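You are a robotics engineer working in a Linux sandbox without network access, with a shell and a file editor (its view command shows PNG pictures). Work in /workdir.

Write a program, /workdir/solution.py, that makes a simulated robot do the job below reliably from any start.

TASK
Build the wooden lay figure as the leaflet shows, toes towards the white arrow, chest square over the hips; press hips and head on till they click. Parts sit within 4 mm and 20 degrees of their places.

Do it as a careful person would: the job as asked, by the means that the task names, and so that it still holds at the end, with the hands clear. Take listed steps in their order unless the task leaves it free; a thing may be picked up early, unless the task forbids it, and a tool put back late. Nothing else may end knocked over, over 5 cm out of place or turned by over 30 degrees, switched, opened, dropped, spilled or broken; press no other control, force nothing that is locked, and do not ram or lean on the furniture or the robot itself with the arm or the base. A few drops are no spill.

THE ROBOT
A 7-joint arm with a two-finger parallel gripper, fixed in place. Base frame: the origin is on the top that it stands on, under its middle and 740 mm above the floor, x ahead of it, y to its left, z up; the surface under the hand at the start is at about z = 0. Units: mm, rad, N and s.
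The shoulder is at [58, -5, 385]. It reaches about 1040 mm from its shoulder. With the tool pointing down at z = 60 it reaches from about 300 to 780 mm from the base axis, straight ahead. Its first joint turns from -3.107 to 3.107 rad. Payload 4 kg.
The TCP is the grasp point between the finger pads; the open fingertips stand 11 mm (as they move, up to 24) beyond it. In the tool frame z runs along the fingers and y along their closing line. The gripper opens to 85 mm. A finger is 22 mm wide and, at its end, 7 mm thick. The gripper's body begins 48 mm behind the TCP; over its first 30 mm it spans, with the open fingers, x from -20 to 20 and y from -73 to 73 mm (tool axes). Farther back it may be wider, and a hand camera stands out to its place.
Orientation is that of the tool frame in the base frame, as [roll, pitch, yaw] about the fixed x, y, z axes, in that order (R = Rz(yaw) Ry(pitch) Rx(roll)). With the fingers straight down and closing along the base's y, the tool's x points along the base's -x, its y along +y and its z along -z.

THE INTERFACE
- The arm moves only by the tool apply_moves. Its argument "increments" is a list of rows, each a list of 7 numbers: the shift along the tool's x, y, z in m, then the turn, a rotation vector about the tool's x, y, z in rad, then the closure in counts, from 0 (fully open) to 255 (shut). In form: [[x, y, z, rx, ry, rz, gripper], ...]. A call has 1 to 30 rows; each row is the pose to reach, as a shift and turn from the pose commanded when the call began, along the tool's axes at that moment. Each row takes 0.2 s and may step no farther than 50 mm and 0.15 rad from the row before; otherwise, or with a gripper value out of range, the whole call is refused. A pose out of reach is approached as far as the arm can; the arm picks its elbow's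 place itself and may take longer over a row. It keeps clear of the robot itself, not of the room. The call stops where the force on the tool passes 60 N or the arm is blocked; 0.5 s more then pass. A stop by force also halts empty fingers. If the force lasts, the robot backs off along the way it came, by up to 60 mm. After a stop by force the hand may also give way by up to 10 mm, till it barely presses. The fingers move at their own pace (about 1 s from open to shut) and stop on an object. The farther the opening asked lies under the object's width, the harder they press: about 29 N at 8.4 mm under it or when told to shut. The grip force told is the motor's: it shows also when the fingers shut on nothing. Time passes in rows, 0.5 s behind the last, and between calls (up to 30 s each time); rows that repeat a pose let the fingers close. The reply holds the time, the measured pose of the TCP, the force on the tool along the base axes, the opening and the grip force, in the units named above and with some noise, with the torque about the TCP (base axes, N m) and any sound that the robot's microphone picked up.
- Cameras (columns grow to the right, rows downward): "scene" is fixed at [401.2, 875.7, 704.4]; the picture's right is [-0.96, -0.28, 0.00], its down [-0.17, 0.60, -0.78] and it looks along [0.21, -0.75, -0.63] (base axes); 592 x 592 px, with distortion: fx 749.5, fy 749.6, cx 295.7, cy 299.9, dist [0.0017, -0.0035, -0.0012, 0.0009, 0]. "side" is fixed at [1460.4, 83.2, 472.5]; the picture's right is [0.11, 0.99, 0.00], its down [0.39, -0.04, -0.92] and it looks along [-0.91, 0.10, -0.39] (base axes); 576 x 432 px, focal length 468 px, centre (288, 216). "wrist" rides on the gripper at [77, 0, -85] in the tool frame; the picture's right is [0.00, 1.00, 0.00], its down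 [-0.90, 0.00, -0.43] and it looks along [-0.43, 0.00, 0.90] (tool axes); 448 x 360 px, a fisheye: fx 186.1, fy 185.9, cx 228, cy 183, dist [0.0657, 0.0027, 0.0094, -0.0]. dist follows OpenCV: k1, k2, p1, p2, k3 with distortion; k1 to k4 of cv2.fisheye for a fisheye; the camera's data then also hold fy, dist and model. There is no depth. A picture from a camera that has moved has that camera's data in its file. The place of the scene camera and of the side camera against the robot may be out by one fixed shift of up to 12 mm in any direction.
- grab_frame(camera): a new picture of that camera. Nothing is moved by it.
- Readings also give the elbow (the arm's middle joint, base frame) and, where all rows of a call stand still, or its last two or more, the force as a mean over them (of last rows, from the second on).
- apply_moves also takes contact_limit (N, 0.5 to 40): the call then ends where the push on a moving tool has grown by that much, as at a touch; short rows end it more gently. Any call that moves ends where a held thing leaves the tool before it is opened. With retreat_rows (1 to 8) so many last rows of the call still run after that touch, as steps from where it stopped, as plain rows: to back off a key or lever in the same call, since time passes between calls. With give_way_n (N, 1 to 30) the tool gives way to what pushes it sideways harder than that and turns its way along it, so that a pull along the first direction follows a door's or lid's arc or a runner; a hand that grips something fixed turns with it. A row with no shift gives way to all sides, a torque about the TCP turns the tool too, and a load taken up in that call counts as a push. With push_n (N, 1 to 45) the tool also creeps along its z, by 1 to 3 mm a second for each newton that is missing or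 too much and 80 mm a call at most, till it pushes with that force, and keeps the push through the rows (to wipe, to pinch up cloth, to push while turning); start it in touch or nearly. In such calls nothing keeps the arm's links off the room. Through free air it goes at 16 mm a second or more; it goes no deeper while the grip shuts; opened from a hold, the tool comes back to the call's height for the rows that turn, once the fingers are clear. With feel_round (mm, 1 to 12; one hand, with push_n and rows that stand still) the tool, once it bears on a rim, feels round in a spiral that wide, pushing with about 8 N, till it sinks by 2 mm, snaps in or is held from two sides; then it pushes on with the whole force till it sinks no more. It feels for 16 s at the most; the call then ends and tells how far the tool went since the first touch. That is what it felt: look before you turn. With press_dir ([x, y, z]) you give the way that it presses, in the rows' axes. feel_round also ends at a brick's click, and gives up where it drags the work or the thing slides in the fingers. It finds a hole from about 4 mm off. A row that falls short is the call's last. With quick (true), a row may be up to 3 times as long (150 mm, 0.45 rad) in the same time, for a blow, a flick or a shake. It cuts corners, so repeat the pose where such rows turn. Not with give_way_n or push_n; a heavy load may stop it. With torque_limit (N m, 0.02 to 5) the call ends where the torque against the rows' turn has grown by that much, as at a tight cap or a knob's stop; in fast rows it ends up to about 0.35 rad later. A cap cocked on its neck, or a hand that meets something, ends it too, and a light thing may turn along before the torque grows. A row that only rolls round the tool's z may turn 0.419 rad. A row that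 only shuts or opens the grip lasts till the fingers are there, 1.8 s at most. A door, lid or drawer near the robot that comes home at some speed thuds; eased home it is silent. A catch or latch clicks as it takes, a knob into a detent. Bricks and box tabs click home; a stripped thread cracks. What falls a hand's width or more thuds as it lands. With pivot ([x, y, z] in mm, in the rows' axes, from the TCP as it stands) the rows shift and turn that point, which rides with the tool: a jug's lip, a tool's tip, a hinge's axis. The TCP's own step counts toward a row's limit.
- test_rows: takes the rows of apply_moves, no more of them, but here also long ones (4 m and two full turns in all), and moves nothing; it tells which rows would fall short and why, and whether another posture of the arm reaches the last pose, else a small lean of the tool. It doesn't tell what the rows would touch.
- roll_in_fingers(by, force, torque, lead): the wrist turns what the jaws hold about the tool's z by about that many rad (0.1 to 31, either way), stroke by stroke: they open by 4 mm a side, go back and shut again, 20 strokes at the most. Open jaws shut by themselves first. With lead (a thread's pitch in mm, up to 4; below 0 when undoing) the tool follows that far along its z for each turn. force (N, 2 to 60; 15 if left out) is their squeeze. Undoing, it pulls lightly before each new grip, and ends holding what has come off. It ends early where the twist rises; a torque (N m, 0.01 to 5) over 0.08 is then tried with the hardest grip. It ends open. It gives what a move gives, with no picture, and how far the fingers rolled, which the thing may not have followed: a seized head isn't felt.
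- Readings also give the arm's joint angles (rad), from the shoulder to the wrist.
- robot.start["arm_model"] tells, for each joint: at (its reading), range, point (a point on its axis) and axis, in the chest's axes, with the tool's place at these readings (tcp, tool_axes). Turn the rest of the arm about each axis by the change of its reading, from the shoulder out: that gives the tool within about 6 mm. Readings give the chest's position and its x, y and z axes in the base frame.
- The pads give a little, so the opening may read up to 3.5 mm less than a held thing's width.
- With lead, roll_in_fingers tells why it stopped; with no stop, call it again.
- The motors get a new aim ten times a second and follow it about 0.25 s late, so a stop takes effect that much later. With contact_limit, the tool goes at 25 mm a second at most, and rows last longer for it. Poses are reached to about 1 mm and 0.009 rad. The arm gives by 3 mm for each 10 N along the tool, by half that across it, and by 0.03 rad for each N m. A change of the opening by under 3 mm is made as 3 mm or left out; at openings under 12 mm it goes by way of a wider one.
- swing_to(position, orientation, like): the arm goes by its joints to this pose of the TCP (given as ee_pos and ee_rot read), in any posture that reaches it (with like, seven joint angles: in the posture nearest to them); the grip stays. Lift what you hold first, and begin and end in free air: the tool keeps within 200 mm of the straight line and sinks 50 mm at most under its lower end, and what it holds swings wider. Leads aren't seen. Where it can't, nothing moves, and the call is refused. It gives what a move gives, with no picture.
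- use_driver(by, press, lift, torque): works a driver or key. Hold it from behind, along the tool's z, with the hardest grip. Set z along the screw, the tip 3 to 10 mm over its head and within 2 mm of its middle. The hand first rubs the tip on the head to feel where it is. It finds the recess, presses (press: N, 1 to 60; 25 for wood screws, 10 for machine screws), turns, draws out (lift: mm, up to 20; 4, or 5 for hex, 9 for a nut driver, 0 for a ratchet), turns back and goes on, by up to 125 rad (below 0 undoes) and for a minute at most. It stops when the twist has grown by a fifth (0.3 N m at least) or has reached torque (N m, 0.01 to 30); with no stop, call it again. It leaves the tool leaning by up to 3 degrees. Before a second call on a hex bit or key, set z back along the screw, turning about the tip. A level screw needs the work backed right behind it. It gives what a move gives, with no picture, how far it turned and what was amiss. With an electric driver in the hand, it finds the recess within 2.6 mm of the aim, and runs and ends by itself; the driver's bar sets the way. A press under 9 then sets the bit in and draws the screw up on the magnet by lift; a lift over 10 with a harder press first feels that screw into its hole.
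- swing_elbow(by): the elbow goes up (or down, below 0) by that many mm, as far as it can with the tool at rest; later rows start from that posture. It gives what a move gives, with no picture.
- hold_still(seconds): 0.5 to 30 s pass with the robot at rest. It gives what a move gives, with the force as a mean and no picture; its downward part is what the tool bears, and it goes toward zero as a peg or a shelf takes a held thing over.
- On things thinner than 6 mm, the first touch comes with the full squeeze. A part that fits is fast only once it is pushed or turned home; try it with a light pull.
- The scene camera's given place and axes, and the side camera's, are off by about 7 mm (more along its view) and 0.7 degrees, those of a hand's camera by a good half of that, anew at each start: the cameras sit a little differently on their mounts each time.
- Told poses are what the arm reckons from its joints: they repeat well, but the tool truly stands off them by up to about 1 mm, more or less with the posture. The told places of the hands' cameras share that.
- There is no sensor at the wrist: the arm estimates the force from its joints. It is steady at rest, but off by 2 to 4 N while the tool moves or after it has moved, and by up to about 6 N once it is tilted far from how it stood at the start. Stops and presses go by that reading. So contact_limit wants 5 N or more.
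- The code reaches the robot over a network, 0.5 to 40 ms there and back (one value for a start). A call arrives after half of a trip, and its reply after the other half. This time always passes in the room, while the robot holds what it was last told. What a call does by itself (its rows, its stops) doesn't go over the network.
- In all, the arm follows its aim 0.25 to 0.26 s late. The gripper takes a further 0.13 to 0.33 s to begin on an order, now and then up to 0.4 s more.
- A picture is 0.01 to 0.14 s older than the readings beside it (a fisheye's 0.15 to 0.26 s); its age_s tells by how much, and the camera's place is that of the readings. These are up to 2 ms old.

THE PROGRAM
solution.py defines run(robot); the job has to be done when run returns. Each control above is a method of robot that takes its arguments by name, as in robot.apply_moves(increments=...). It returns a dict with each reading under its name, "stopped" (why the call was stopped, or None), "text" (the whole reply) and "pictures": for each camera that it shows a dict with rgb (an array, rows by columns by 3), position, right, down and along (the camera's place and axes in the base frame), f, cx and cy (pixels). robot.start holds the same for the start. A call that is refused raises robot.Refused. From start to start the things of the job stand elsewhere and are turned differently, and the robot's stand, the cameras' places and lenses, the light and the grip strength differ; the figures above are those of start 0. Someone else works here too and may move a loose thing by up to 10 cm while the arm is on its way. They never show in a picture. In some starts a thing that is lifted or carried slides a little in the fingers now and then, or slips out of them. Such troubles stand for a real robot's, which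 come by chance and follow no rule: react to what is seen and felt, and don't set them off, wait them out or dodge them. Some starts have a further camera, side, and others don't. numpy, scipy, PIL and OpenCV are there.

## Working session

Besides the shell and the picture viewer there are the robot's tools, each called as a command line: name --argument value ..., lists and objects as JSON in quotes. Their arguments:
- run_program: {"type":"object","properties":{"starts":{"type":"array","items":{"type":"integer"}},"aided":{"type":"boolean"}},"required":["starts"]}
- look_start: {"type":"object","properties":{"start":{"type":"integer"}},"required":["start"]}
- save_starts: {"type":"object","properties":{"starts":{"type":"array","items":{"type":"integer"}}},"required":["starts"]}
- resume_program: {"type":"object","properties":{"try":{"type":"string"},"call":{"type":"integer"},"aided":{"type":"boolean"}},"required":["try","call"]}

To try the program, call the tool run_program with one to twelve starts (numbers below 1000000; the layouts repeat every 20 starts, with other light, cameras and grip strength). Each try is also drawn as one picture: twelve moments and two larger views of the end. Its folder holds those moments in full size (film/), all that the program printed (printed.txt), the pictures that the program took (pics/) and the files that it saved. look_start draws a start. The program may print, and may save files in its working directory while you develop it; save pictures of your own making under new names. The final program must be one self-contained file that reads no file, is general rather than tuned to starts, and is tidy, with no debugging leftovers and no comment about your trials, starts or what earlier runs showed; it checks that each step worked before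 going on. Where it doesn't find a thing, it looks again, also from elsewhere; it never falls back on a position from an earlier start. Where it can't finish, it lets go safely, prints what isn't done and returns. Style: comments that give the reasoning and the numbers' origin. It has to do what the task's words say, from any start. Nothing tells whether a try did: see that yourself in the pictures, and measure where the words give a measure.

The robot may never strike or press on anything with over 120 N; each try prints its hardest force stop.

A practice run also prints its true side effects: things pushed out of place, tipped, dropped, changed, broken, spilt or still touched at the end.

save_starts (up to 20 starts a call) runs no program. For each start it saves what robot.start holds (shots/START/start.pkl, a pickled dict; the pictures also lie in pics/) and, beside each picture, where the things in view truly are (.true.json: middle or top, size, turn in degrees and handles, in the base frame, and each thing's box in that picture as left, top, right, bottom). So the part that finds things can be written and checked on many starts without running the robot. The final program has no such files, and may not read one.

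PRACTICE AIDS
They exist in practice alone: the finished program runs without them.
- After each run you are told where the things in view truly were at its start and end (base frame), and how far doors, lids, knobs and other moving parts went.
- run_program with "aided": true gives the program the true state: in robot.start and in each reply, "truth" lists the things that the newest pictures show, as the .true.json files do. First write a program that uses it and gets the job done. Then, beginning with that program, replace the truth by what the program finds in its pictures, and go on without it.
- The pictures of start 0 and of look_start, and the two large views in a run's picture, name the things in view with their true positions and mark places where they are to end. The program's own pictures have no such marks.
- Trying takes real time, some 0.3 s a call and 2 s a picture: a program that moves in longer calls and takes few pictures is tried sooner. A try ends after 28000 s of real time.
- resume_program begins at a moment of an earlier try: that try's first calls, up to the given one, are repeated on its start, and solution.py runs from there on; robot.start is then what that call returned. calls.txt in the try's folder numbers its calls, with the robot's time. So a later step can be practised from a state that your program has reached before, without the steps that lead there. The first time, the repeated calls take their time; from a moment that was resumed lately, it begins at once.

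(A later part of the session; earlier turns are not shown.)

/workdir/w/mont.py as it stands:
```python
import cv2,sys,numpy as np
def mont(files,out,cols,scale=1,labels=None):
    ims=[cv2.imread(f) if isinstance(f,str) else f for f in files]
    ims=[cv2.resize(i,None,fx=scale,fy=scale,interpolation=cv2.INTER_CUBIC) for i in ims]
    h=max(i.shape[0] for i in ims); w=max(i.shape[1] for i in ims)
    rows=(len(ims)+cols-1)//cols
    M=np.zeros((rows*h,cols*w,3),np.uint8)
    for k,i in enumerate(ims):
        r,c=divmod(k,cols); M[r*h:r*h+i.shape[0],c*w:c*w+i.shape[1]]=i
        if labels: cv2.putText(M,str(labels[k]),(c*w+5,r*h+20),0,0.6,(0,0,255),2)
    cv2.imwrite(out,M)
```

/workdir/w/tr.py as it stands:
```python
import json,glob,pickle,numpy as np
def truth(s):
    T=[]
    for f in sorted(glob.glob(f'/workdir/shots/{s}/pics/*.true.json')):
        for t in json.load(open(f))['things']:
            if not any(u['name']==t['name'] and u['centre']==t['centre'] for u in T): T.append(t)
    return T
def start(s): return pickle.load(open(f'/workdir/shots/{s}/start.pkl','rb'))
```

View /workdir/runs/002_start14/pics/000_scene.png

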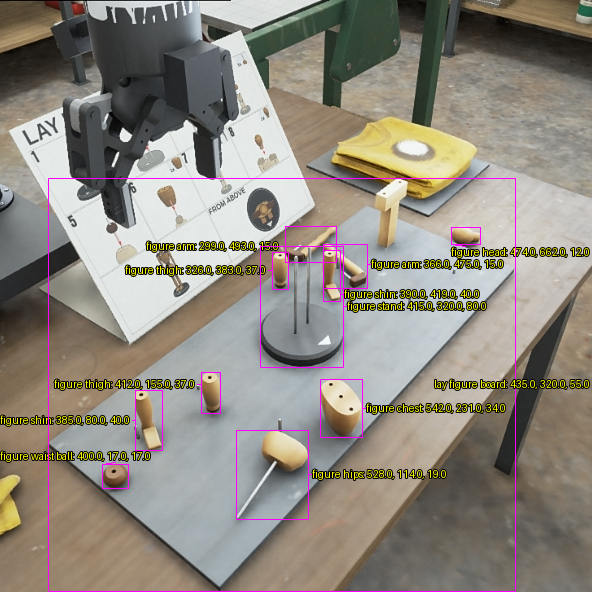

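```bash
cd /workdir/w; python3 -c "
from mont import *
i=cv2.imread('../shots/14/pics/000_scene.png')[170:580,40:520]
cv2.imwrite('a.png',cv2.resize(i,None,fx=3.5,fy=3.5,interpolation=cv2.INTER_LANCZOS4))
from tr import *
for s in range(20):
    d=start(s); p=d['pictures']['wrist']
    from scipy.spatial.transform import Rotation as Ro
    R=Ro.from_euler('xyz',d['ee_rot']).as_matrix()
    print(s,np.round(R.T@(p['position']-d['ee_pos']),1),np.round(R.T@p['along'],3),np.round(R.T@p['right'],3),p['f'],p['fy'],p['cx'],p['cy'],p['dist'],p['rgb'].shape,d['joint angles'], d['chest position'])
"
```

```text
0 [ 77.4  -0.5 -84.8] [-0.43   0.001  0.903] [ 0.003  1.    -0.   ] 186.1 185.9 228.0 183.0 [ 0.0657  0.0027  0.0094 -0.    ] (360, 448, 3) [-0.34, 0.499, 0.393, 1.443, -0.195, 1.239, -2.388] [0.0, -0.0, 384.8]
1 [ 76.4   0.3 -84.7] [-0.431  0.     0.902] [0.001 1.    0.   ] 186.1 185.9 228.0 183.0 [ 0.0657  0.0027  0.0094 -0.    ] (360, 448, 3) [-0.473, 0.794, -1.028, 1.466, 0.695, 1.271, 2.513] [-0.0, -0.2, 384.6]
2 [ 77.3   0.2 -84.5] [-0.43  -0.002  0.903] [-0.002  1.     0.001] 186.1 185.9 228.0 183.0 [ 0.0657  0.0027  0.0094 -0.    ] (360, 448, 3) [0.504, 0.569, -0.216, 1.401, 0.124, 1.185, 2.407] [0.0, 0.1, 384.9]
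3 [ 76.5  -0.2 -84.7] [-0.429  0.001  0.903] [ 0.     1.    -0.001] 186.1 185.9 228.0 183.0 [ 0.0657  0.0027  0.0094 -0.    ] (360, 448, 3) [0.424, 0.552, -0.307, 1.496, 0.176, 1.124, 2.375] [0.0, -0.2, 385.1]
4 [ 76.4  -0.5 -84.5] [-0.432  0.001  0.902] [ 0.001  1.    -0.   ] 186.1 185.9 228.0 183.0 [ 0.0657  0.0027  0.0094 -0.    ] (360, 448, 3) [-0.33, 0.367, -0.78, 1.681, 0.274, 1.206, 2.625] [-0.2, -0.1, 384.7]
5 [ 77.1  -0.4 -84.9] [-0.43   0.002  0.903] [ 0.001  1.    -0.002] 186.1 185.9 228.0 183.0 [ 0.0657  0.0027  0.0094 -0.    ] (360, 448, 3) [-0.204, 0.62, -0.831, 1.515, 0.475, 1.218, 2.442] [0.1, 0.1, 384.9]
6 [ 77.3  -0.5 -84.6] [-0.429 -0.001  0.903] [-0.001  1.     0.001] 186.1 185.9 228.0 183.0 [ 0.0657  0.0027  0.0094 -0.    ] (360, 448, 3) [1.066, 0.344, -0.113, 1.604, 0.044, 1.196, 1.953] [0.1, 0.0, 384.9]
7 [ 77.1  -0.2 -84.6] [-0.431 -0.001  0.902] [0. 1. 0.] 186.1 185.9 228.0 183.0 [ 0.0657  0.0027  0.0094 -0.    ] (360, 448, 3) [0.374, 0.515, -0.356, 1.415, 0.183, 1.244, 2.398] [0.1, -0.1, 384.8]
8 [ 77.   -0.5 -84.4] [-0.43   0.     0.903] [-0.002  1.    -0.001] 186.1 185.9 228.0 183.0 [ 0.0657  0.0027  0.0094 -0.    ] (360, 448, 3) [0.864, 0.389, -0.112, 1.627, 0.047, 1.127, 2.152] [0.1, -0.0, 385.0]
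9 [ 76.4   0.  -84.6] [-0.429  0.001  0.903] [0.002 1.    0.   ] 186.1 185.9 228.0 183.0 [ 0.0657  0.0027  0.0094 -0.    ] (360, 448, 3) [-0.585, 0.766, -1.182, 1.452, 0.71, 1.395, 2.522] [-0.2, -0.0, 384.8]
10 [ 76.5  -0.9 -84.6] [-0.431  0.001  0.903] [ 0.002  1.    -0.   ] 186.1 185.9 228.0 183.0 [ 0.0657  0.0027  0.0094 -0.    ] (360, 448, 3) [1.1, 0.469, -0.127, 1.642, 0.066, 1.035, 1.894] [-0.0, 0.0, 384.6]
11 [ 76.6   0.7 -84.7] [-0.431  0.001  0.903] [-0.     1.    -0.001] 186.1 185.9 228.0 183.0 [ 0.0657  0.0027  0.0094 -0.    ] (360, 448, 3) [-0.501, 0.696, -0.99, 1.496, 0.597, 1.271, 2.581] [-0.0, -0.1, 384.7]
12 [ 76.5  -0.  -84.7] [-0.431 -0.     0.902] [0.    1.    0.001] 186.1 185.9 228.0 183.0 [ 0.0657  0.0027  0.0094 -0.    ] (360, 448, 3) [0.276, 0.674, 0.85, 1.51, -0.525, 1.199, -2.482] [0.0, -0.1, 384.8]
13 [ 76.6  -0.5 -84.7] [-0.43  -0.     0.903] [-0.  1.  0.] 186.1 185.9 228.0 183.0 [ 0.0657  0.0027  0.0094 -0.    ] (360, 448, 3) [-0.456, 0.679, -0.979, 1.473, 0.572, 1.293, 2.564] [-0.0, 0.2, 385.0]
14 [ 76.5   0.2 -84.8] [-0.429 -0.001  0.903] [-0.     1.     0.001] 186.1 185.9 228.0 183.0 [ 0.0657  0.0027  0.0094 -0.    ] (360, 448, 3) [-0.545, 0.543, -1.222, 1.677, 0.529, 1.299, 2.361] [0.1, 0.1, 384.8]
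15 [ 76.1  -0.  -84.8] [-0.429 -0.     0.903] [-0.  1. -0.] 186.1 185.9 228.0 183.0 [ 0.0657  0.0027  0.0094 -0.    ] (360, 448, 3) [-0.508, 0.654, -0.941, 1.464, 0.539, 1.293, 2.66] [0.1, 0.0, 384.6]
16 [ 76.8   0.3 -84.9] [-0.431  0.     0.902] [-0.001  1.    -0.   ] 186.1 185.9 228.0 183.0 [ 0.0657  0.0027  0.0094 -0.    ] (360, 448, 3) [0.005, 0.555, -0.663, 1.407, 0.344, 1.297, 2.452] [0.0, 0.0, 384.9]
17 [ 77.1   0.3 -84.7] [-0.432  0.     0.902] [-0.     1.    -0.001] 186.1 185.9 228.0 183.0 [ 0.0657  0.0027  0.0094 -0.    ] (360, 448, 3) [0.127, 0.428, 0.712, 1.648, -0.297, 1.182, -2.487] [0.1, -0.0, 384.7]
18 [ 77.   -0.5 -84.6] [-0.431 -0.002  0.902] [-0.001  1.     0.002] 186.1 185.9 228.0 183.0 [ 0.0657  0.0027  0.0094 -0.    ] (360, 448, 3) [0.162, 0.562, -0.545, 1.464, 0.3, 1.199, 2.395] [0.1, -0.0, 384.8]
19 [ 76.2   0.1 -84.7] [-0.43   0.002  0.903] [ 0.002  1.    -0.002] 186.1 185.9 228.0 183.0 [ 0.0657  0.0027  0.0094 -0.    ] (360, 448, 3) [0.791, 0.546, -0.136, 1.559, 0.082, 1.044, 2.192] [-0.0, 0.3, 384.8]
```

View /workdir/w/a.png

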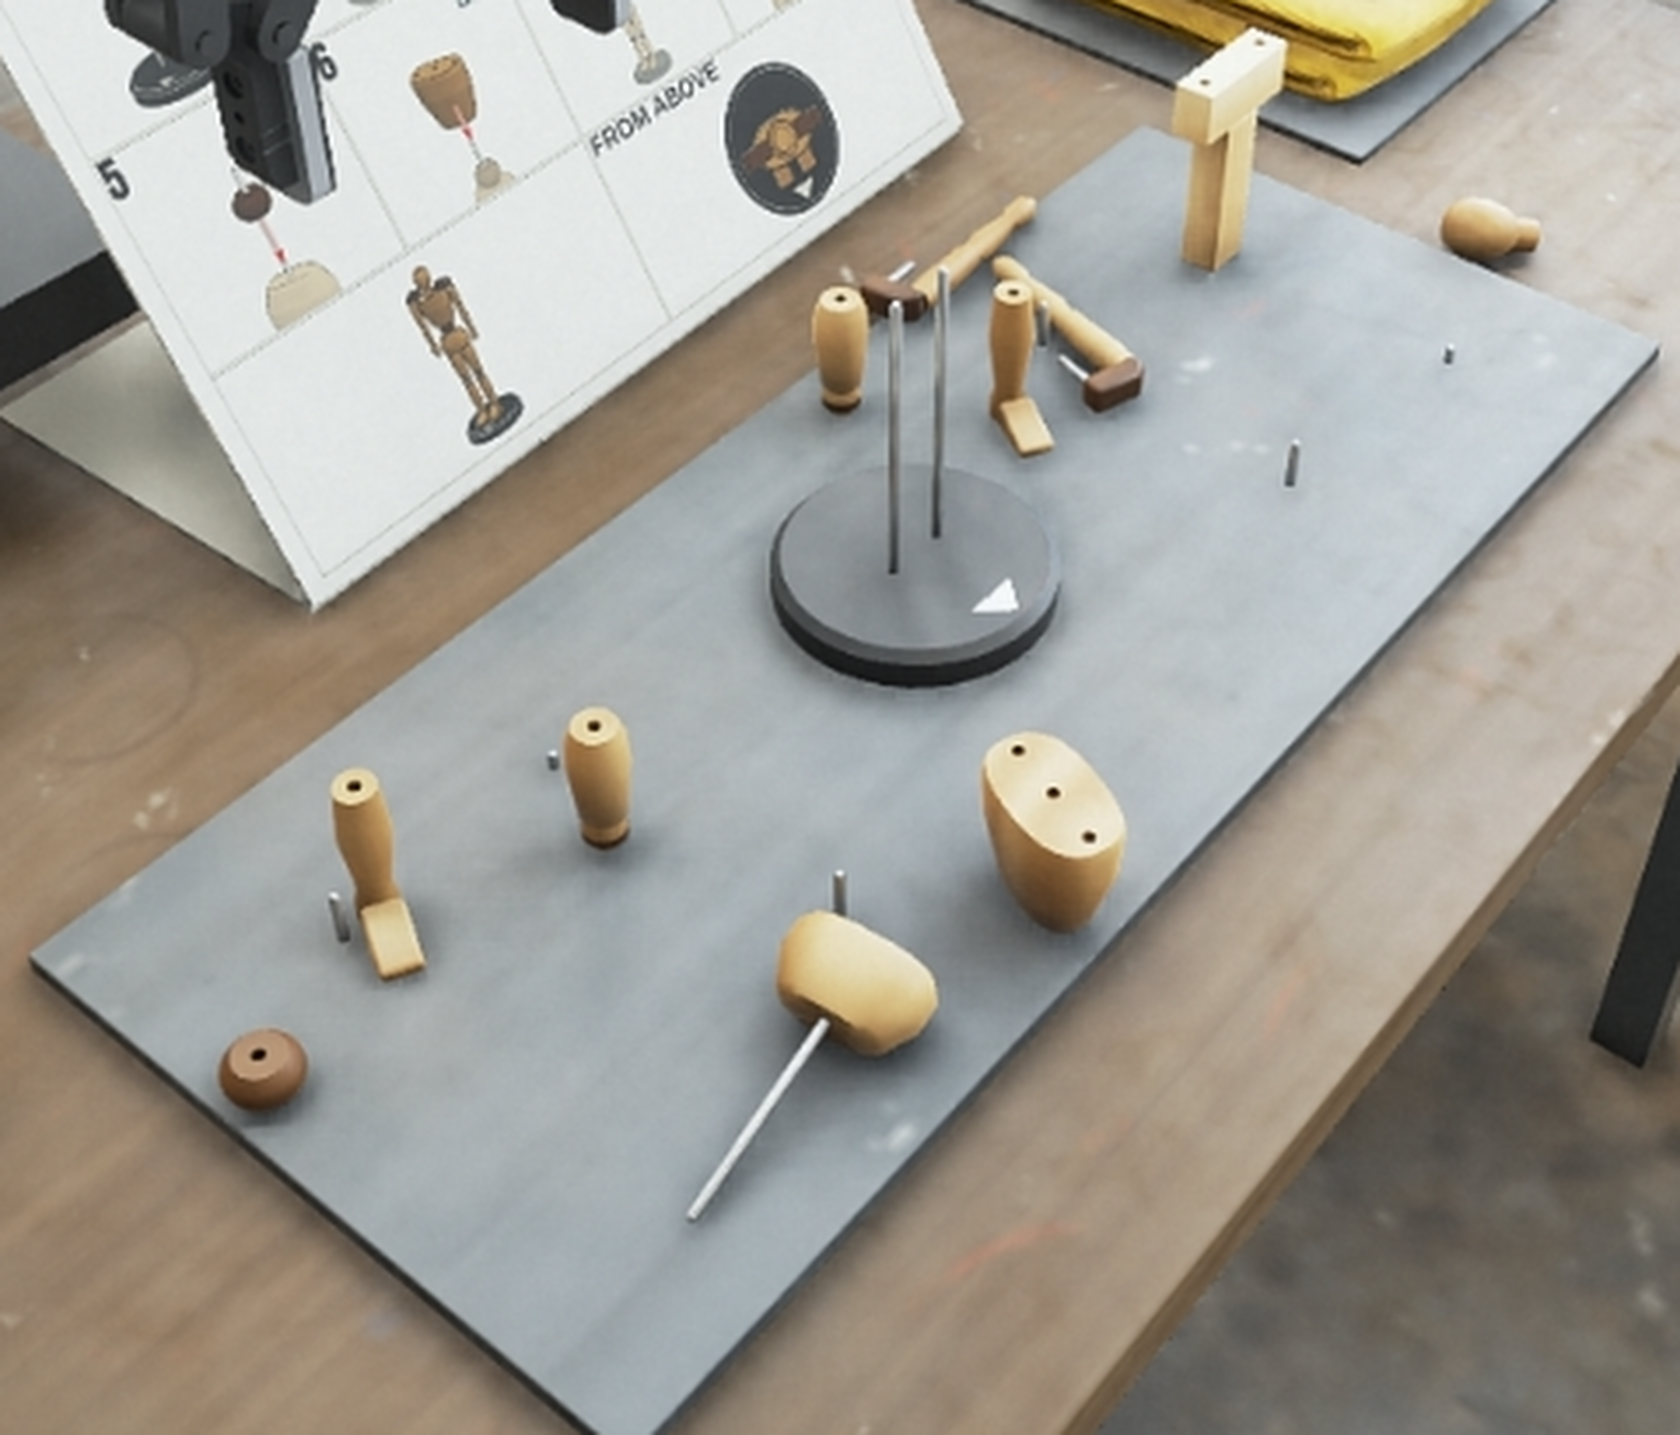

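```bash
cd /workdir; cat > solution.py <<'E'
import numpy as np, time, pickle
from scipy.spatial.transform import Rotation as Ro
def pose(r): return np.array(r['ee_pos'],float), Ro.from_euler('xyz',r['ee_rot']).as_matrix()
def run(robot):
    st={'r':robot.start}
    print(robot.start.get('truth'))
    def go(p,R,g=0):
        p0,R0=pose(st['r'])
        d=R0.T@(np.array(p)-p0); w=Ro.from_matrix(R0.T@R).as_rotvec()
        n=int(max(1,np.ceil(np.linalg.norm(d)/40),np.ceil(np.linalg.norm(w)/0.13)))
        rows=[list(d*k/n/1000)+list(w*k/n)+[g] for k in range(1,n+1)]
        rows+= [rows[-1]]*2
        t=time.time()
        st['r']=r=robot.apply_moves(increments=rows)
        print('move',time.time()-t,p,r['text'],list(r.keys()),list(r['pictures']))
    def pic():
        t=time.time()
        r=robot.grab_frame(camera='wrist'); print('pic',time.time()-t,r['text'],list(r.keys()))
    R0=np.diag([-1.,1,-1])
    print(robot.test_rows(increments=[[0,0,0.1,0,0,0,0],[-0.6,0,0.1,0,0,0,0]]))
    for p in ([470,100,300],[480,100,220],[480,320,220],[480,540,220]):
        go(p,R0); pic()
    go([520,110,200],R0); go([520,110,110],R0); pic()
    go([520,110,110],R0,255); pic()
    go([520,110,110],R0,128); pic()
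    go([520,110,250],R0,0)
    print(robot.hold_still(seconds=1)['text'])
    print(robot.swing_to(position=[500,200,300],orientation=[3.14,0.4,3.14])['text'])
    robot.grab_frame(camera='scene');robot.grab_frame(camera='side')
E
```

```text
(no output)
```

run_program --starts '[14]' --aided true

```text
start 14: the program ran to its end; ended at 20 s after 21 calls; force stops 0; side effects: none; picture: runs/003_start14/film.png
truly, at the start (base frame, mm): figure shin middle [385.0, 80.0, 40.0], turned 63.0 degrees; figure thigh middle [412.0, 155.0, 37.0], turned -102.0 degrees; figure shin middle [390.0, 419.0, 40.0], turned 61.0 degrees; figure thigh middle [326.0, 383.0, 37.0], turned -137.0 degrees; figure waist ball middle [400.0, 17.0, 17.0], turned -99.0 degrees; figure chest middle [542.0, 231.0, 34.0], turned -21.0 degrees; figure arm middle [299.0, 493.0, 15.0], turned 5.0 degrees; figure arm middle [366.0, 475.0, 15.0], turned 72.0 degrees; figure hips middle [528.0, 114.0, 19.0], turned 7.0 degrees; figure head middle [474.0, 662.0, 12.0], turned -3.0 degrees; figure stand middle [415.0, 320.0, 80.0], turned 90.0 degrees; lay figure board middle [435.0, 320.0, 55.0], turned 90.0 degrees
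truly, at the end (base frame, mm): figure shin middle [385.0, 80.0, 40.0], turned 63.0 degrees; figure thigh middle [412.0, 155.0, 37.0], turned -102.0 degrees; figure shin middle [390.0, 419.0, 40.0], turned 61.0 degrees; figure thigh middle [326.0, 383.0, 37.0], turned -137.0 degrees; figure waist ball middle [400.0, 17.0, 17.0], turned -99.0 degrees; figure chest middle [542.0, 231.0, 34.0], turned -21.0 degrees; figure arm middle [299.0, 493.0, 15.0], turned 5.0 degrees; figure arm middle [366.0, 475.0, 15.0], turned 72.0 degrees; figure hips middle [528.0, 114.0, 19.0], turned 7.0 degrees; figure head middle [474.0, 662.0, 12.0], turned -3.0 degrees; figure stand middle [415.0, 320.0, 80.0], turned 90.0 degrees; lay figure board middle [435.0, 320.0, 55.0], turned 90.0 degrees; lay figure leaflet middle [141.0, 376.0, 133.0], turned 92.0 degrees
orce', 'joint angles', 'elbow', "joints allow a turn about the tool's z of", 'chest position', 'chest axes', 'truth', 'pictures'] []
pic 0.42636871337890625 taken ['stopped', 'text', 'taken', 'truth', 'pictures']
move 0.633176326751709 [520, 110, 110] clock: 14.6
ee_pos: [519.6, 109.5, 110.6]
ee_rot: [-3.14, 0.0, 3.138]
force: [1.3, 1.8, 0.0]
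mean force: [1.34, 1.73, 0.0]
ft_torque: [-0.19, 0.12, -0.11]
gripper_width: 42.0
gripper_force: 0.0
joint angles: [-0.26, 0.986, -0.827, 1.745, 0.944, 0.862, 2.128]
elbow: [394.8, -96.9, 621.0]
joints allow a turn about the tool's z of: [6.283, -1.047]
chest position: [0.1, 0.1, 384.8]
chest axes: [[1.0, 0.0, 0.0], [0.0, 1.0, 0.0], [0.0, 0.0, 1.0]] ['stopped', 'text', 'clock', 'ee_pos', 'ee_rot', 'force', 'mean force', 'ft_torque', 'gripper_width', 'gripper_force', 'joint angles', 'elbow', "joints allow a turn about the tool's z of", 'chest position', 'chest axes', 'truth', 'pictures'] []
pic 0.4184761047363281 taken ['stopped', 'text', 'taken', 'truth', 'pictures']
move 0.9500329494476318 [520, 110, 250] clock: 16.4
ee_pos: [519.7, 109.6, 249.8]
ee_rot: [3.135, 0.002, -3.135]
force: [0.6, 1.6, 1.0]
mean force: [0.37, 1.27, 0.94]
ft_torque: [0.0, 0.16, -0.13]
gripper_width: 85.1
gripper_force: 0.1
joint angles: [-0.358, 0.784, -1.014, 1.634, 0.717, 1.134, 2.307]
elbow: [332.1, -110.1, 687.1]
joints allow a turn about the tool's z of: [6.283, -1.047]
chest position: [0.1, 0.1, 384.8]
chest axes: [[1.0, 0.0, 0.0], [0.0, 1.0, 0.0], [0.0, 0.0, 1.0]] ['stopped', 'text', 'clock', 'ee_pos', 'ee_rot', 'force', 'mean force', 'ft_torque', 'gripper_width', 'gripper_force', 'joint angles', 'elbow', "joints allow a turn about the tool's z of", 'chest position', 'chest axes', 'truth', 'pictures'] []
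clock: 17.9
ee_pos: [519.7, 109.6, 249.6]
ee_rot: [3.136, 0.002, -3.134]
force: [0.5, 1.5, 0.9]
mean force: [0.55, 1.5, 0.95]
ft_torque: [0.0, 0.15, -0.13]
gripper_width: 85.1
gripper_force: 0.1
joint angles: [-0.356, 0.784, -1.012, 1.634, 0.717, 1.134, 2.307]
elbow: [332.1, -110.1, 687.1]
chest position: [0.1, 0.1, 384.8]
chest axes: [[1.0, 0.0, 0.0], [0.0, 1.0, 0.0], [0.0, 0.0, 1.0]]
clock: 20.0
ee_pos: [499.9, 199.8, 300.4]
ee_rot: [3.137, 0.403, 3.136]
force: [1.0, 1.0, -0.9]
ft_torque: [-0.07, 0.09, -0.08]
gripper_width: 85.1
gripper_force: 0.2
joint angles: [0.145, 0.375, -0.539, 1.922, 0.709, 0.672, 2.0]
elbow: [209.9, 16.0, 778.1]
chest position: [0.1, 0.1, 384.8]
chest axes: [[1.0, 0.0, 0.0], [0.0, 1.0, 0.0], [0.0, 0.0, 1.0]]
```

```bash
cd /workdir/runs/003_start14; ls . pics film; head -c 3500 printed.txt | tail -c 1500; grep -n -A3 "row" printed.txt | head -20; cat calls.txt | cut -c1-150; cat pics/*wrist.json | tail -c 400; cd ../../w; python3 -c "
from mont import *
import glob
f=sorted(glob.glob('../runs/003_start14/pics/*wrist.png'))
print(f)
mont(f[-6:],'a.png',3,1.4)"
```

```text
.:
calls.txt
film
film.png
pics
printed.txt
solution.py

film:
00_0s.png
01_0s.png
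02_5s.png
03_5s.png
04_11s.png
05_11s.png
06_16s.png
07_16s.png
08_20s.png
09_20s.png
10_20s.png
11_20s.png

pics:
000_scene.json
000_scene.png
000_side.json
000_side.png
000_wrist.json
000_wrist.png
003_wrist.json
003_wrist.png
005_wrist.json
005_wrist.png
008_wrist.json
008_wrist.png
010_wrist.json
010_wrist.png
014_wrist.json
014_wrist.png
016_wrist.json
016_wrist.png
018_wrist.json
018_wrist.png
023_scene.json
023_scene.png
024_side.json
024_side.png
rom here)', 'truth': [{'name': 'figure shin', 'centre': [385.0, 80.0, 40.0], 'size': [18.0, 39.0, 62.0], 'yaw': 63.0, 'tilt': 0, 'foot_top_z': [9.0, 71.0]}, {'name': 'figure thigh', 'centre': [412.0, 155.0, 37.0], 'size': [22.0, 22.0, 56.0], 'yaw': -102.0, 'tilt': 0, 'foot_top_z': [9.0, 65.0]}, {'name': 'figure shin', 'centre': [390.0, 419.0, 40.0], 'size': [18.0, 39.0, 62.0], 'yaw': 61.0, 'tilt': 0, 'foot_top_z': [9.0, 71.0]}, {'name': 'figure thigh', 'centre': [326.0, 383.0, 37.0], 'size': [22.0, 22.0, 56.0], 'yaw': -137.0, 'tilt': 0, 'foot_top_z': [9.0, 65.0]}, {'name': 'figure waist ball', 'centre': [400.0, 17.0, 17.0], 'size': [27.0, 27.0, 16.0], 'yaw': -99.0, 'tilt': 0, 'foot_top_z': [9.0, 25.0]}, {'name': 'figure chest', 'centre': [542.0, 231.0, 34.0], 'size': [58.0, 35.0, 50.0], 'yaw': -21.0, 'tilt': 0, 'foot_top_z': [9.0, 59.0]}, {'name': 'figure arm', 'centre': [299.0, 493.0, 15.0], 'size': [31.0, 14.0, 106.0], 'yaw': 5.0, 'tilt': 89, 'foot_top_z': [6.0, 24.0]}, {'name': 'figure arm', 'centre': [366.0, 475.0, 15.0], 'size': [31.0, 14.0, 106.0], 'yaw': 72.0, 'tilt': 89, 'foot_top_z': [7.0, 24.0]}, {'name': 'figure hips', 'centre': [528.0, 114.0, 19.0], 'size': [52.0, 31.0, 102.0], 'yaw': 7.0, 'tilt': 99, 'foot_top_z': [-6.0, 43.0]}, {'name': 'figure head', 'centre': [474.0, 662.0, 12.0], 'size': [28.0, 28.0, 43.0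], 'yaw': -3.0, 'tilt': 76, 'foot_top_z': [-10.0, 34.0]}, {'name': 'figure stand', 'centre': [415.0, 320.0, 80.0], 'size': [110.0, 110.0, 141.0], 'yaw': 90.02:{'stopped': None, 'text': 'would fall short: row 2 (row 2: joint 4 at its end (1 is at the shoulder); short by 283.0 mm and 0.0 rad; no clear posture reaches the last pose from here)', 'would fall short': 'row 2 (row 2: joint 4 at its end (1 is at the shoulder); short by 283.0 mm and 0.0 rad; no clear posture reaches the last pose from here)', 'truth': [{'name': 'figure shin', 'centre': [385.0, 80.0, 40.0], 'size': [18.0, 39.0, 62.0], 'yaw': 63.0, 'tilt': 0, 'foot_top_z': [9.0, 71.0]}, {'name': 'figure thigh', 'centre': [412.0, 155.0, 37.0], 'size': [22.0, 22.0, 56.0], 'yaw': -102.0, 'tilt': 0, 'foot_top_z': [9.0, 65.0]}, {'name': 'figure shin', 'centre': [390.0, 419.0, 40.0], 'size': [18.0, 39.0, 62.0], 'yaw': 61.0, 'tilt': 0, 'foot_top_z': [9.0, 71.0]}, {'name': 'figure thigh', 'centre': [326.0, 383.0, 37.0], 'size': [22.0, 22.0, 56.0], 'yaw': -137.0, 'tilt': 0, 'foot_top_z': [9.0, 65.0]}, {'name': 'figure waist ball', 'centre': [400.0, 17.0, 17.0], 'size': [27.0, 27.0, 16.0], 'yaw': -99.0, 'tilt': 0, 'foot_top_z': [9.0, 25.0]}, {'name': 'figure chest', 'centre': [542.0, 231.0, 34.0], 'size': [58.0, 35.0, 50.0], 'yaw': -21.0, 'tilt': 0, 'foot_top_z': [9.0, 59.0]}, {'name': 'figure arm', 'centre': [299.0, 493.0, 15.0], 'size': [31.0, 14.0, 106.0], 'yaw': 5.0, 'tilt': 89, 'foot_top_z': [6.0, 24.0]}, {'name': 'figure arm', 'centre': [366.0, 475.0, 15.0], 'size': [31.0, 14.0, 106.0], 'yaw': 72.0, 'tilt': 89, 'foot_top_z': [7.0, 24.0]}, {'name': 'figure hips', 'centre': [528.0, 114.0, 19.0], 'size': [52.0, 31.0, 102.0], 'yaw': 7.0, 'tilt': 99, 'foot_top_z': [-6.0, 43.0]}, {'name': 'figure head', 'centre': [474.0, 662.0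, 12.0], 'size': [28.0, 28.0, 43.0], 'yaw': -3.0, 'tilt': 76, 'foot_top_z': [-10.0, 34.0]}, {'name': 'figure stand', 'centre': [415.0, 320.0, 80.0], 'size': [110.0, 110.0, 141.0], 'yaw': 90.0, 'tilt': 0, 'foot_top_z': [9.0, 150.0]}, {'name': 'lay figure board', 'centre': [435.0, 320.0, 55.0], 'size': [640.0, 270.0, 109.0], 'yaw': 90.0, 'tilt': 0, 'foot_top_z': [0.0, 109.0]}], 'pictures': {}}
3-move 0.8256564140319824 [470, 100, 300] clock: 1.4
4-ee_pos: [469.9, 100.2, 300.3]
5-ee_rot: [-3.142, 0.002, 3.14]
1 0.1 s test_rows
2 1.4 s apply_moves
3 1.4 s grab_frame
4 3.0 s apply_moves
5 3.0 s grab_frame
6 5.2 s apply_moves
7 5.2 s grab_frame
8 7.4 s apply_moves
9 7.5 s grab_frame
10 10.7 s apply_moves
11 12.2 s apply_moves
12 12.2 s grab_frame
13 13.4 s apply_moves
14 13.4 s grab_frame
15 14.6 s apply_moves
16 14.6 s grab_frame
17 16.4 s apply_moves
18 17.9 s hold_still
19 20.0 s swing_to
20 20.0 s grab_frame
21 20.1 s grab_frame
9028], "f": 186.1, "cx": 228.0, "cy": 183.0, "fy": 185.9, "dist": [0.0657, 0.0027, 0.0094, -0.0], "model": "fisheye", "age_s": 0.246}{"position": [443.2, 110.5, 195.1], "right": [0.0038, 1.0, -0.0017], "down": [0.9026, -0.0027, 0.4303], "along": [0.4303, -0.0032, -0.9026], "f": 186.1, "cx": 228.0, "cy": 183.0, "fy": 185.9, "dist": [0.0657, 0.0027, 0.0094, -0.0], "model": "fisheye", "age_s": 0.241}['../runs/003_start14/pics/000_wrist.png', '../runs/003_start14/pics/003_wrist.png', '../runs/003_start14/pics/005_wrist.png', '../runs/003_start14/pics/008_wrist.png', '../runs/003_start14/pics/010_wrist.png', '../runs/003_start14/pics/014_wrist.png', '../runs/003_start14/pics/016_wrist.png', '../runs/003_start14/pics/018_wrist.png']
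```

View /workdir/w/a.png

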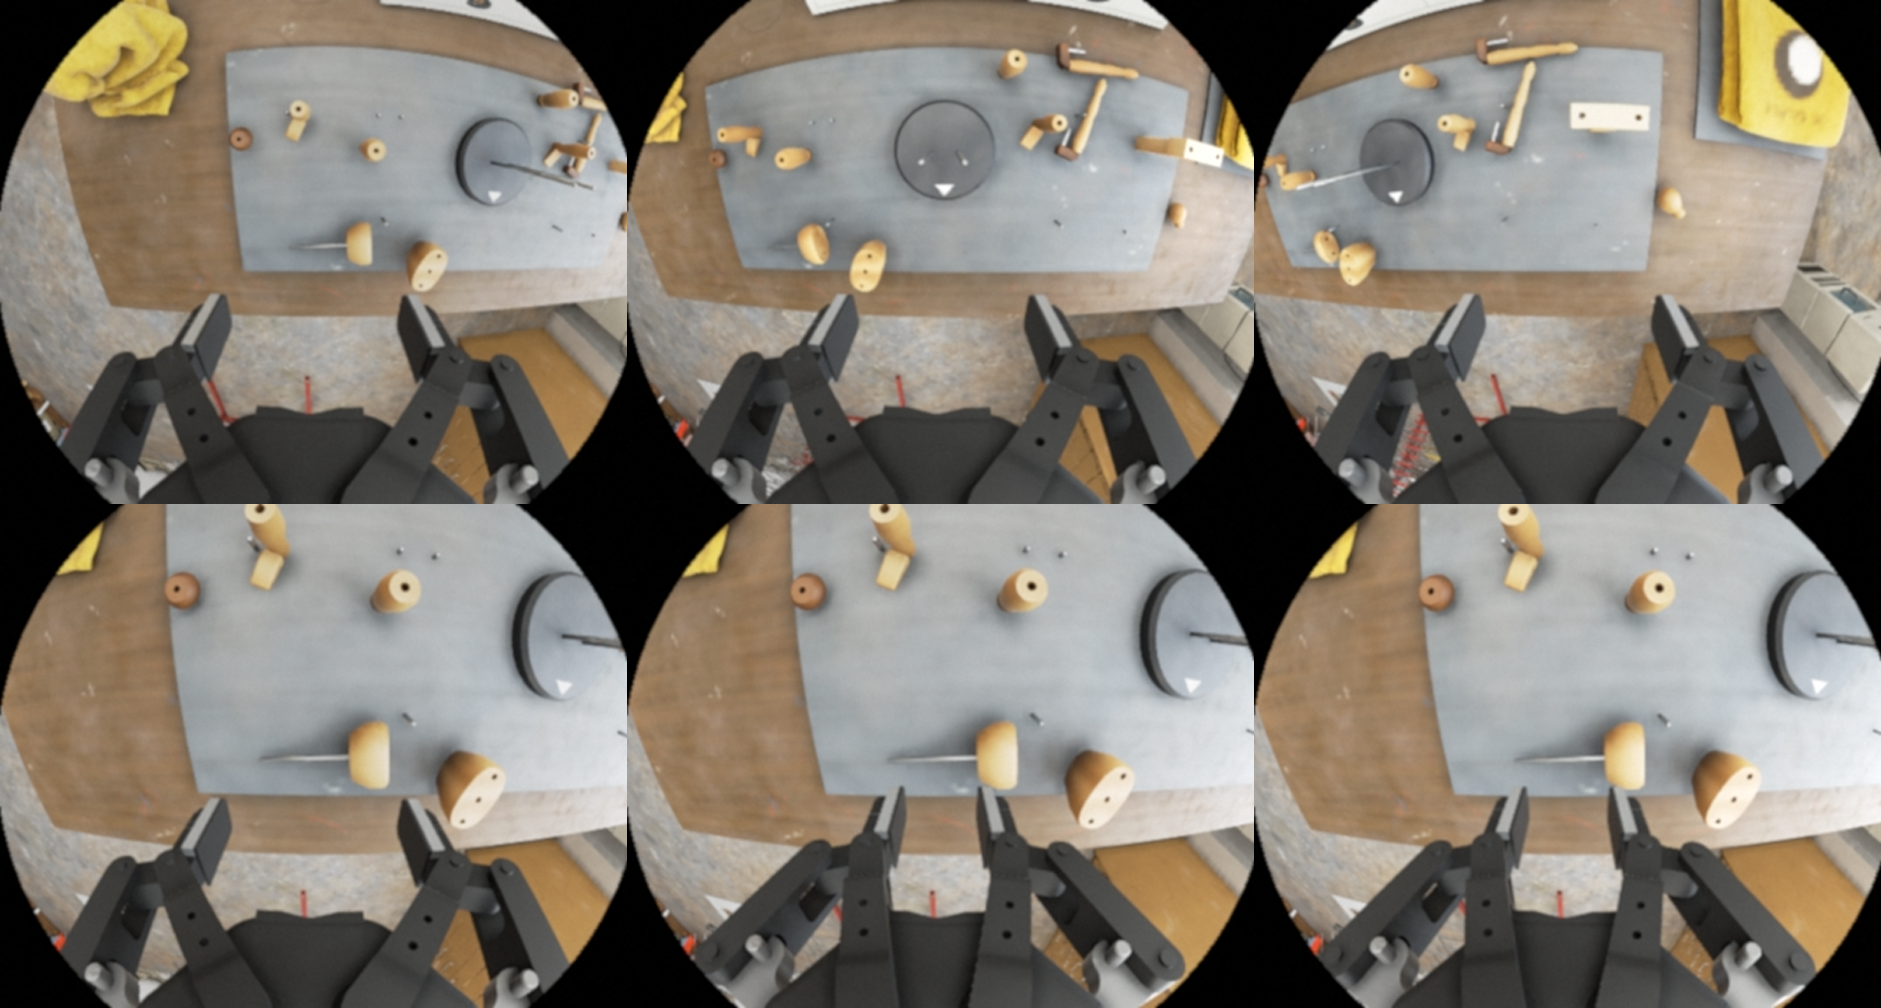

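```bash
cd /workdir/w; python3 -c "
from mont import *
ss=[1,4,6,12,14,17]
mont([f'../shots/{s}/pics/000_side.png' for s in ss],'a.png',3,1.05,ss)"; tail -c 300 ../runs/003_start14/printed.txt >/dev/null
```

```text
(no output)
```

View /workdir/w/a.png

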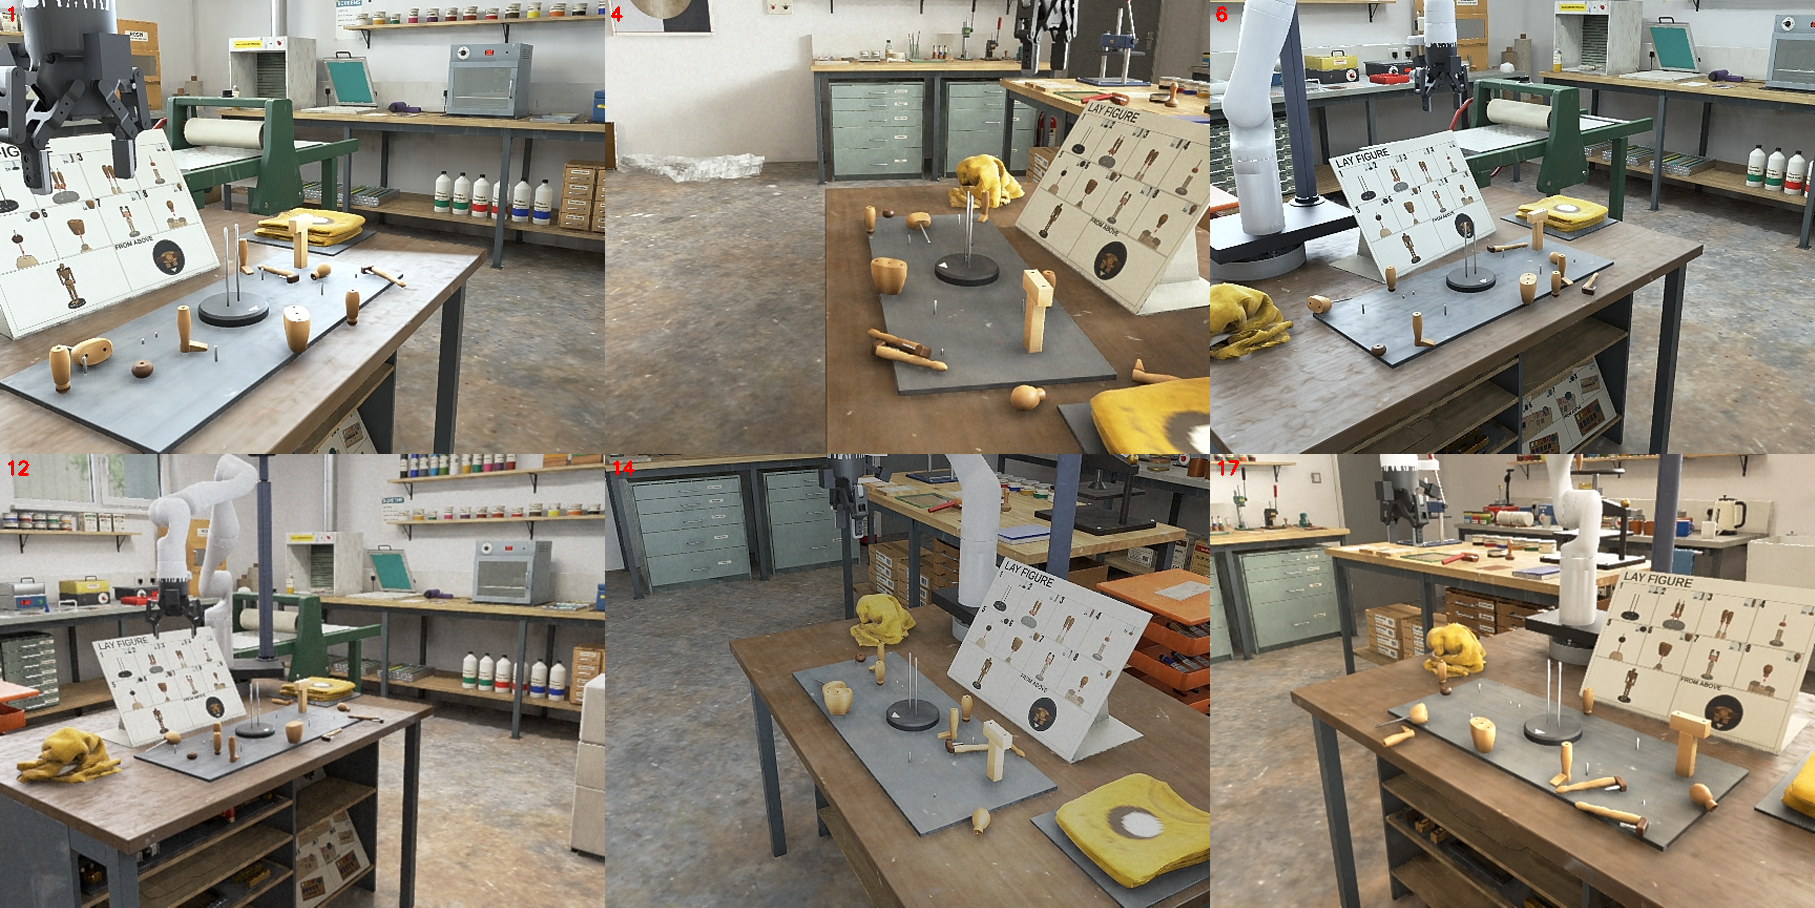

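```bash
cd /workdir/w; python3 -c "
from tr import *
import numpy as np
np.set_printoptions(suppress=True,precision=1,linewidth=150)
for s in range(20):
    T=truth(s)
    st=[t for t in T if 'stand' in t['name']]
    if not st: continue
    st=st[0]; a=np.radians(st['yaw']); R=np.array([[np.cos(a),-np.sin(a)],[np.sin(a),np.cos(a)]])
    print(s,st['centre'],st['yaw'],[(t['name'][:12],R.T@(np.array(t['centre'][:2])-st['centre'][:2]),t.get('yaw',0)-st['yaw']) for t in T if 'leaf' in t['name'] or 'shirt' in t['name']])
for s in (0,1,5):
  m=start(s)['arm_model']
  from scipy.spatial.transform import Rotation as Ro
  P=np.array(m['point']);A=np.array(m['axis']);tcp=np.array(m['tcp']);Rt=np.array(m['tool_axes']).T
  for i in range(6,-1,-1):
    r=Ro.from_rotvec(-A[i]*m['at'][i]).as_matrix()
    P[i+1:]=(P[i+1:]-P[i])@r.T+P[i];A[i+1:]=A[i+1:]@r.T;tcp=r@(tcp-P[i])+P[i];Rt=r@Rt
  print(np.c_[P,A],tcp,Rt)
"
```

```text
1 [465.0, 370.0, 80.0] 90.0 [('yellow t-shi', array([-471.,  151.]), -90.0)]
2 [465.0, 370.0, 80.0] 90.0 [('lay figure l', array([-11., 273.]), -3.0)]
3 [465.0, 370.0, 80.0] 90.0 [('lay figure l', array([  2., 286.]), -4.0)]
4 [562.0, 96.0, 80.0] 135.0 [('lay figure l', array([-53. , 286.4]), 8.0)]
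5 [562.0, 25.0, 80.0] 135.0 [('lay figure l', array([-34.6, 268. ]), -7.0)]
6 [465.0, 270.0, 80.0] 90.0 [('lay figure l', array([ 60., 269.]), 10.0)]
7 [465.0, 370.0, 80.0] 90.0 [('lay figure l', array([ 44., 292.]), -8.0)]
8 [465.0, 270.0, 80.0] 90.0 [('lay figure l', array([ 78., 281.]), -15.0)]
9 [465.0, 270.0, 80.0] 90.0 [('yellow t-shi', array([-471.,  151.]), -90.0)]
10 [465.0, 370.0, 80.0] 90.0 [('lay figure l', array([ -0., 297.]), -12.0)]
12 [562.0, 96.0, 80.0] 135.0 [('lay figure l', array([-62.9, 268. ]), -1.0), ('yellow t-shi', array([-471.6,  150.6]), -135.0)]
13 [562.0, 96.0, 80.0] 135.0 [('lay figure l', array([-62.9, 299.1]), -16.0)]
14 [415.0, 320.0, 80.0] 90.0 []
16 [465.0, 370.0, 80.0] 90.0 []
18 [562.0, 96.0, 80.0] 135.0 [('lay figure l', array([-121.6,  226.3]), 0.0)]
19 [562.0, 96.0, 80.0] 135.0 [('folded yello', array([479.4, 145.7]), 1.0), ('folded yello', array([475.2, 155.6]), -1.0), ('shirt board', array([474.5, 150.6]), 0.0)]
[[  60.     0.  -128.3    0.     0.     1. ]
 [  60.    -5.4    0.     0.     1.     0. ]
 [  60.   -11.8  210.4   -0.    -0.    -1. ]
 [  60.    -5.4  420.8    0.     1.     0. ]
 [  60.     1.   629.2   -0.    -0.    -1. ]
 [  60.     1.1  735.2   -0.     1.    -0. ]
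 [  60.     1.3  902.6    0.    -0.    -1. ]] [  59.9    1.3 1044.7] [[-1.  0. -0.]
 [-0. -1.  0.]
 [-0.  0.  1.]]
[[  60.     0.  -128.3    0.     0.     1. ]
 [  60.    -5.4    0.     0.     1.     0. ]
 [  60.   -11.7  210.3    0.     0.    -1. ]
 [  60.    -5.4  420.7   -0.     1.    -0. ]
 [  59.9    1.   629.1    0.     0.    -1. ]
 [  59.9    1.2  735.1   -0.     1.     0. ]
 [  59.9    1.4  902.5    0.     0.    -1. ]] [  59.8    1.4 1044.6] [[-1.  0. -0.]
 [-0. -1. -0.]
 [-0. -0.  1.]]
[[  60.     0.  -128.3    0.     0.     1. ]
 [  60.    -5.4   -0.    -0.     1.     0. ]
 [  60.   -11.8  210.4   -0.     0.    -1. ]
 [  60.1   -5.5  420.8   -0.     1.     0. ]
 [  60.1    0.9  629.2   -0.     0.    -1. ]
 [  60.1    1.1  735.1   -0.     1.    -0. ]
 [  60.1    1.2  902.5   -0.     0.    -1. ]] [  60.     1.2 1044.6] [[-1. -0.  0.]
 [ 0. -1. -0.]
 [ 0. -0.  1.]]
```

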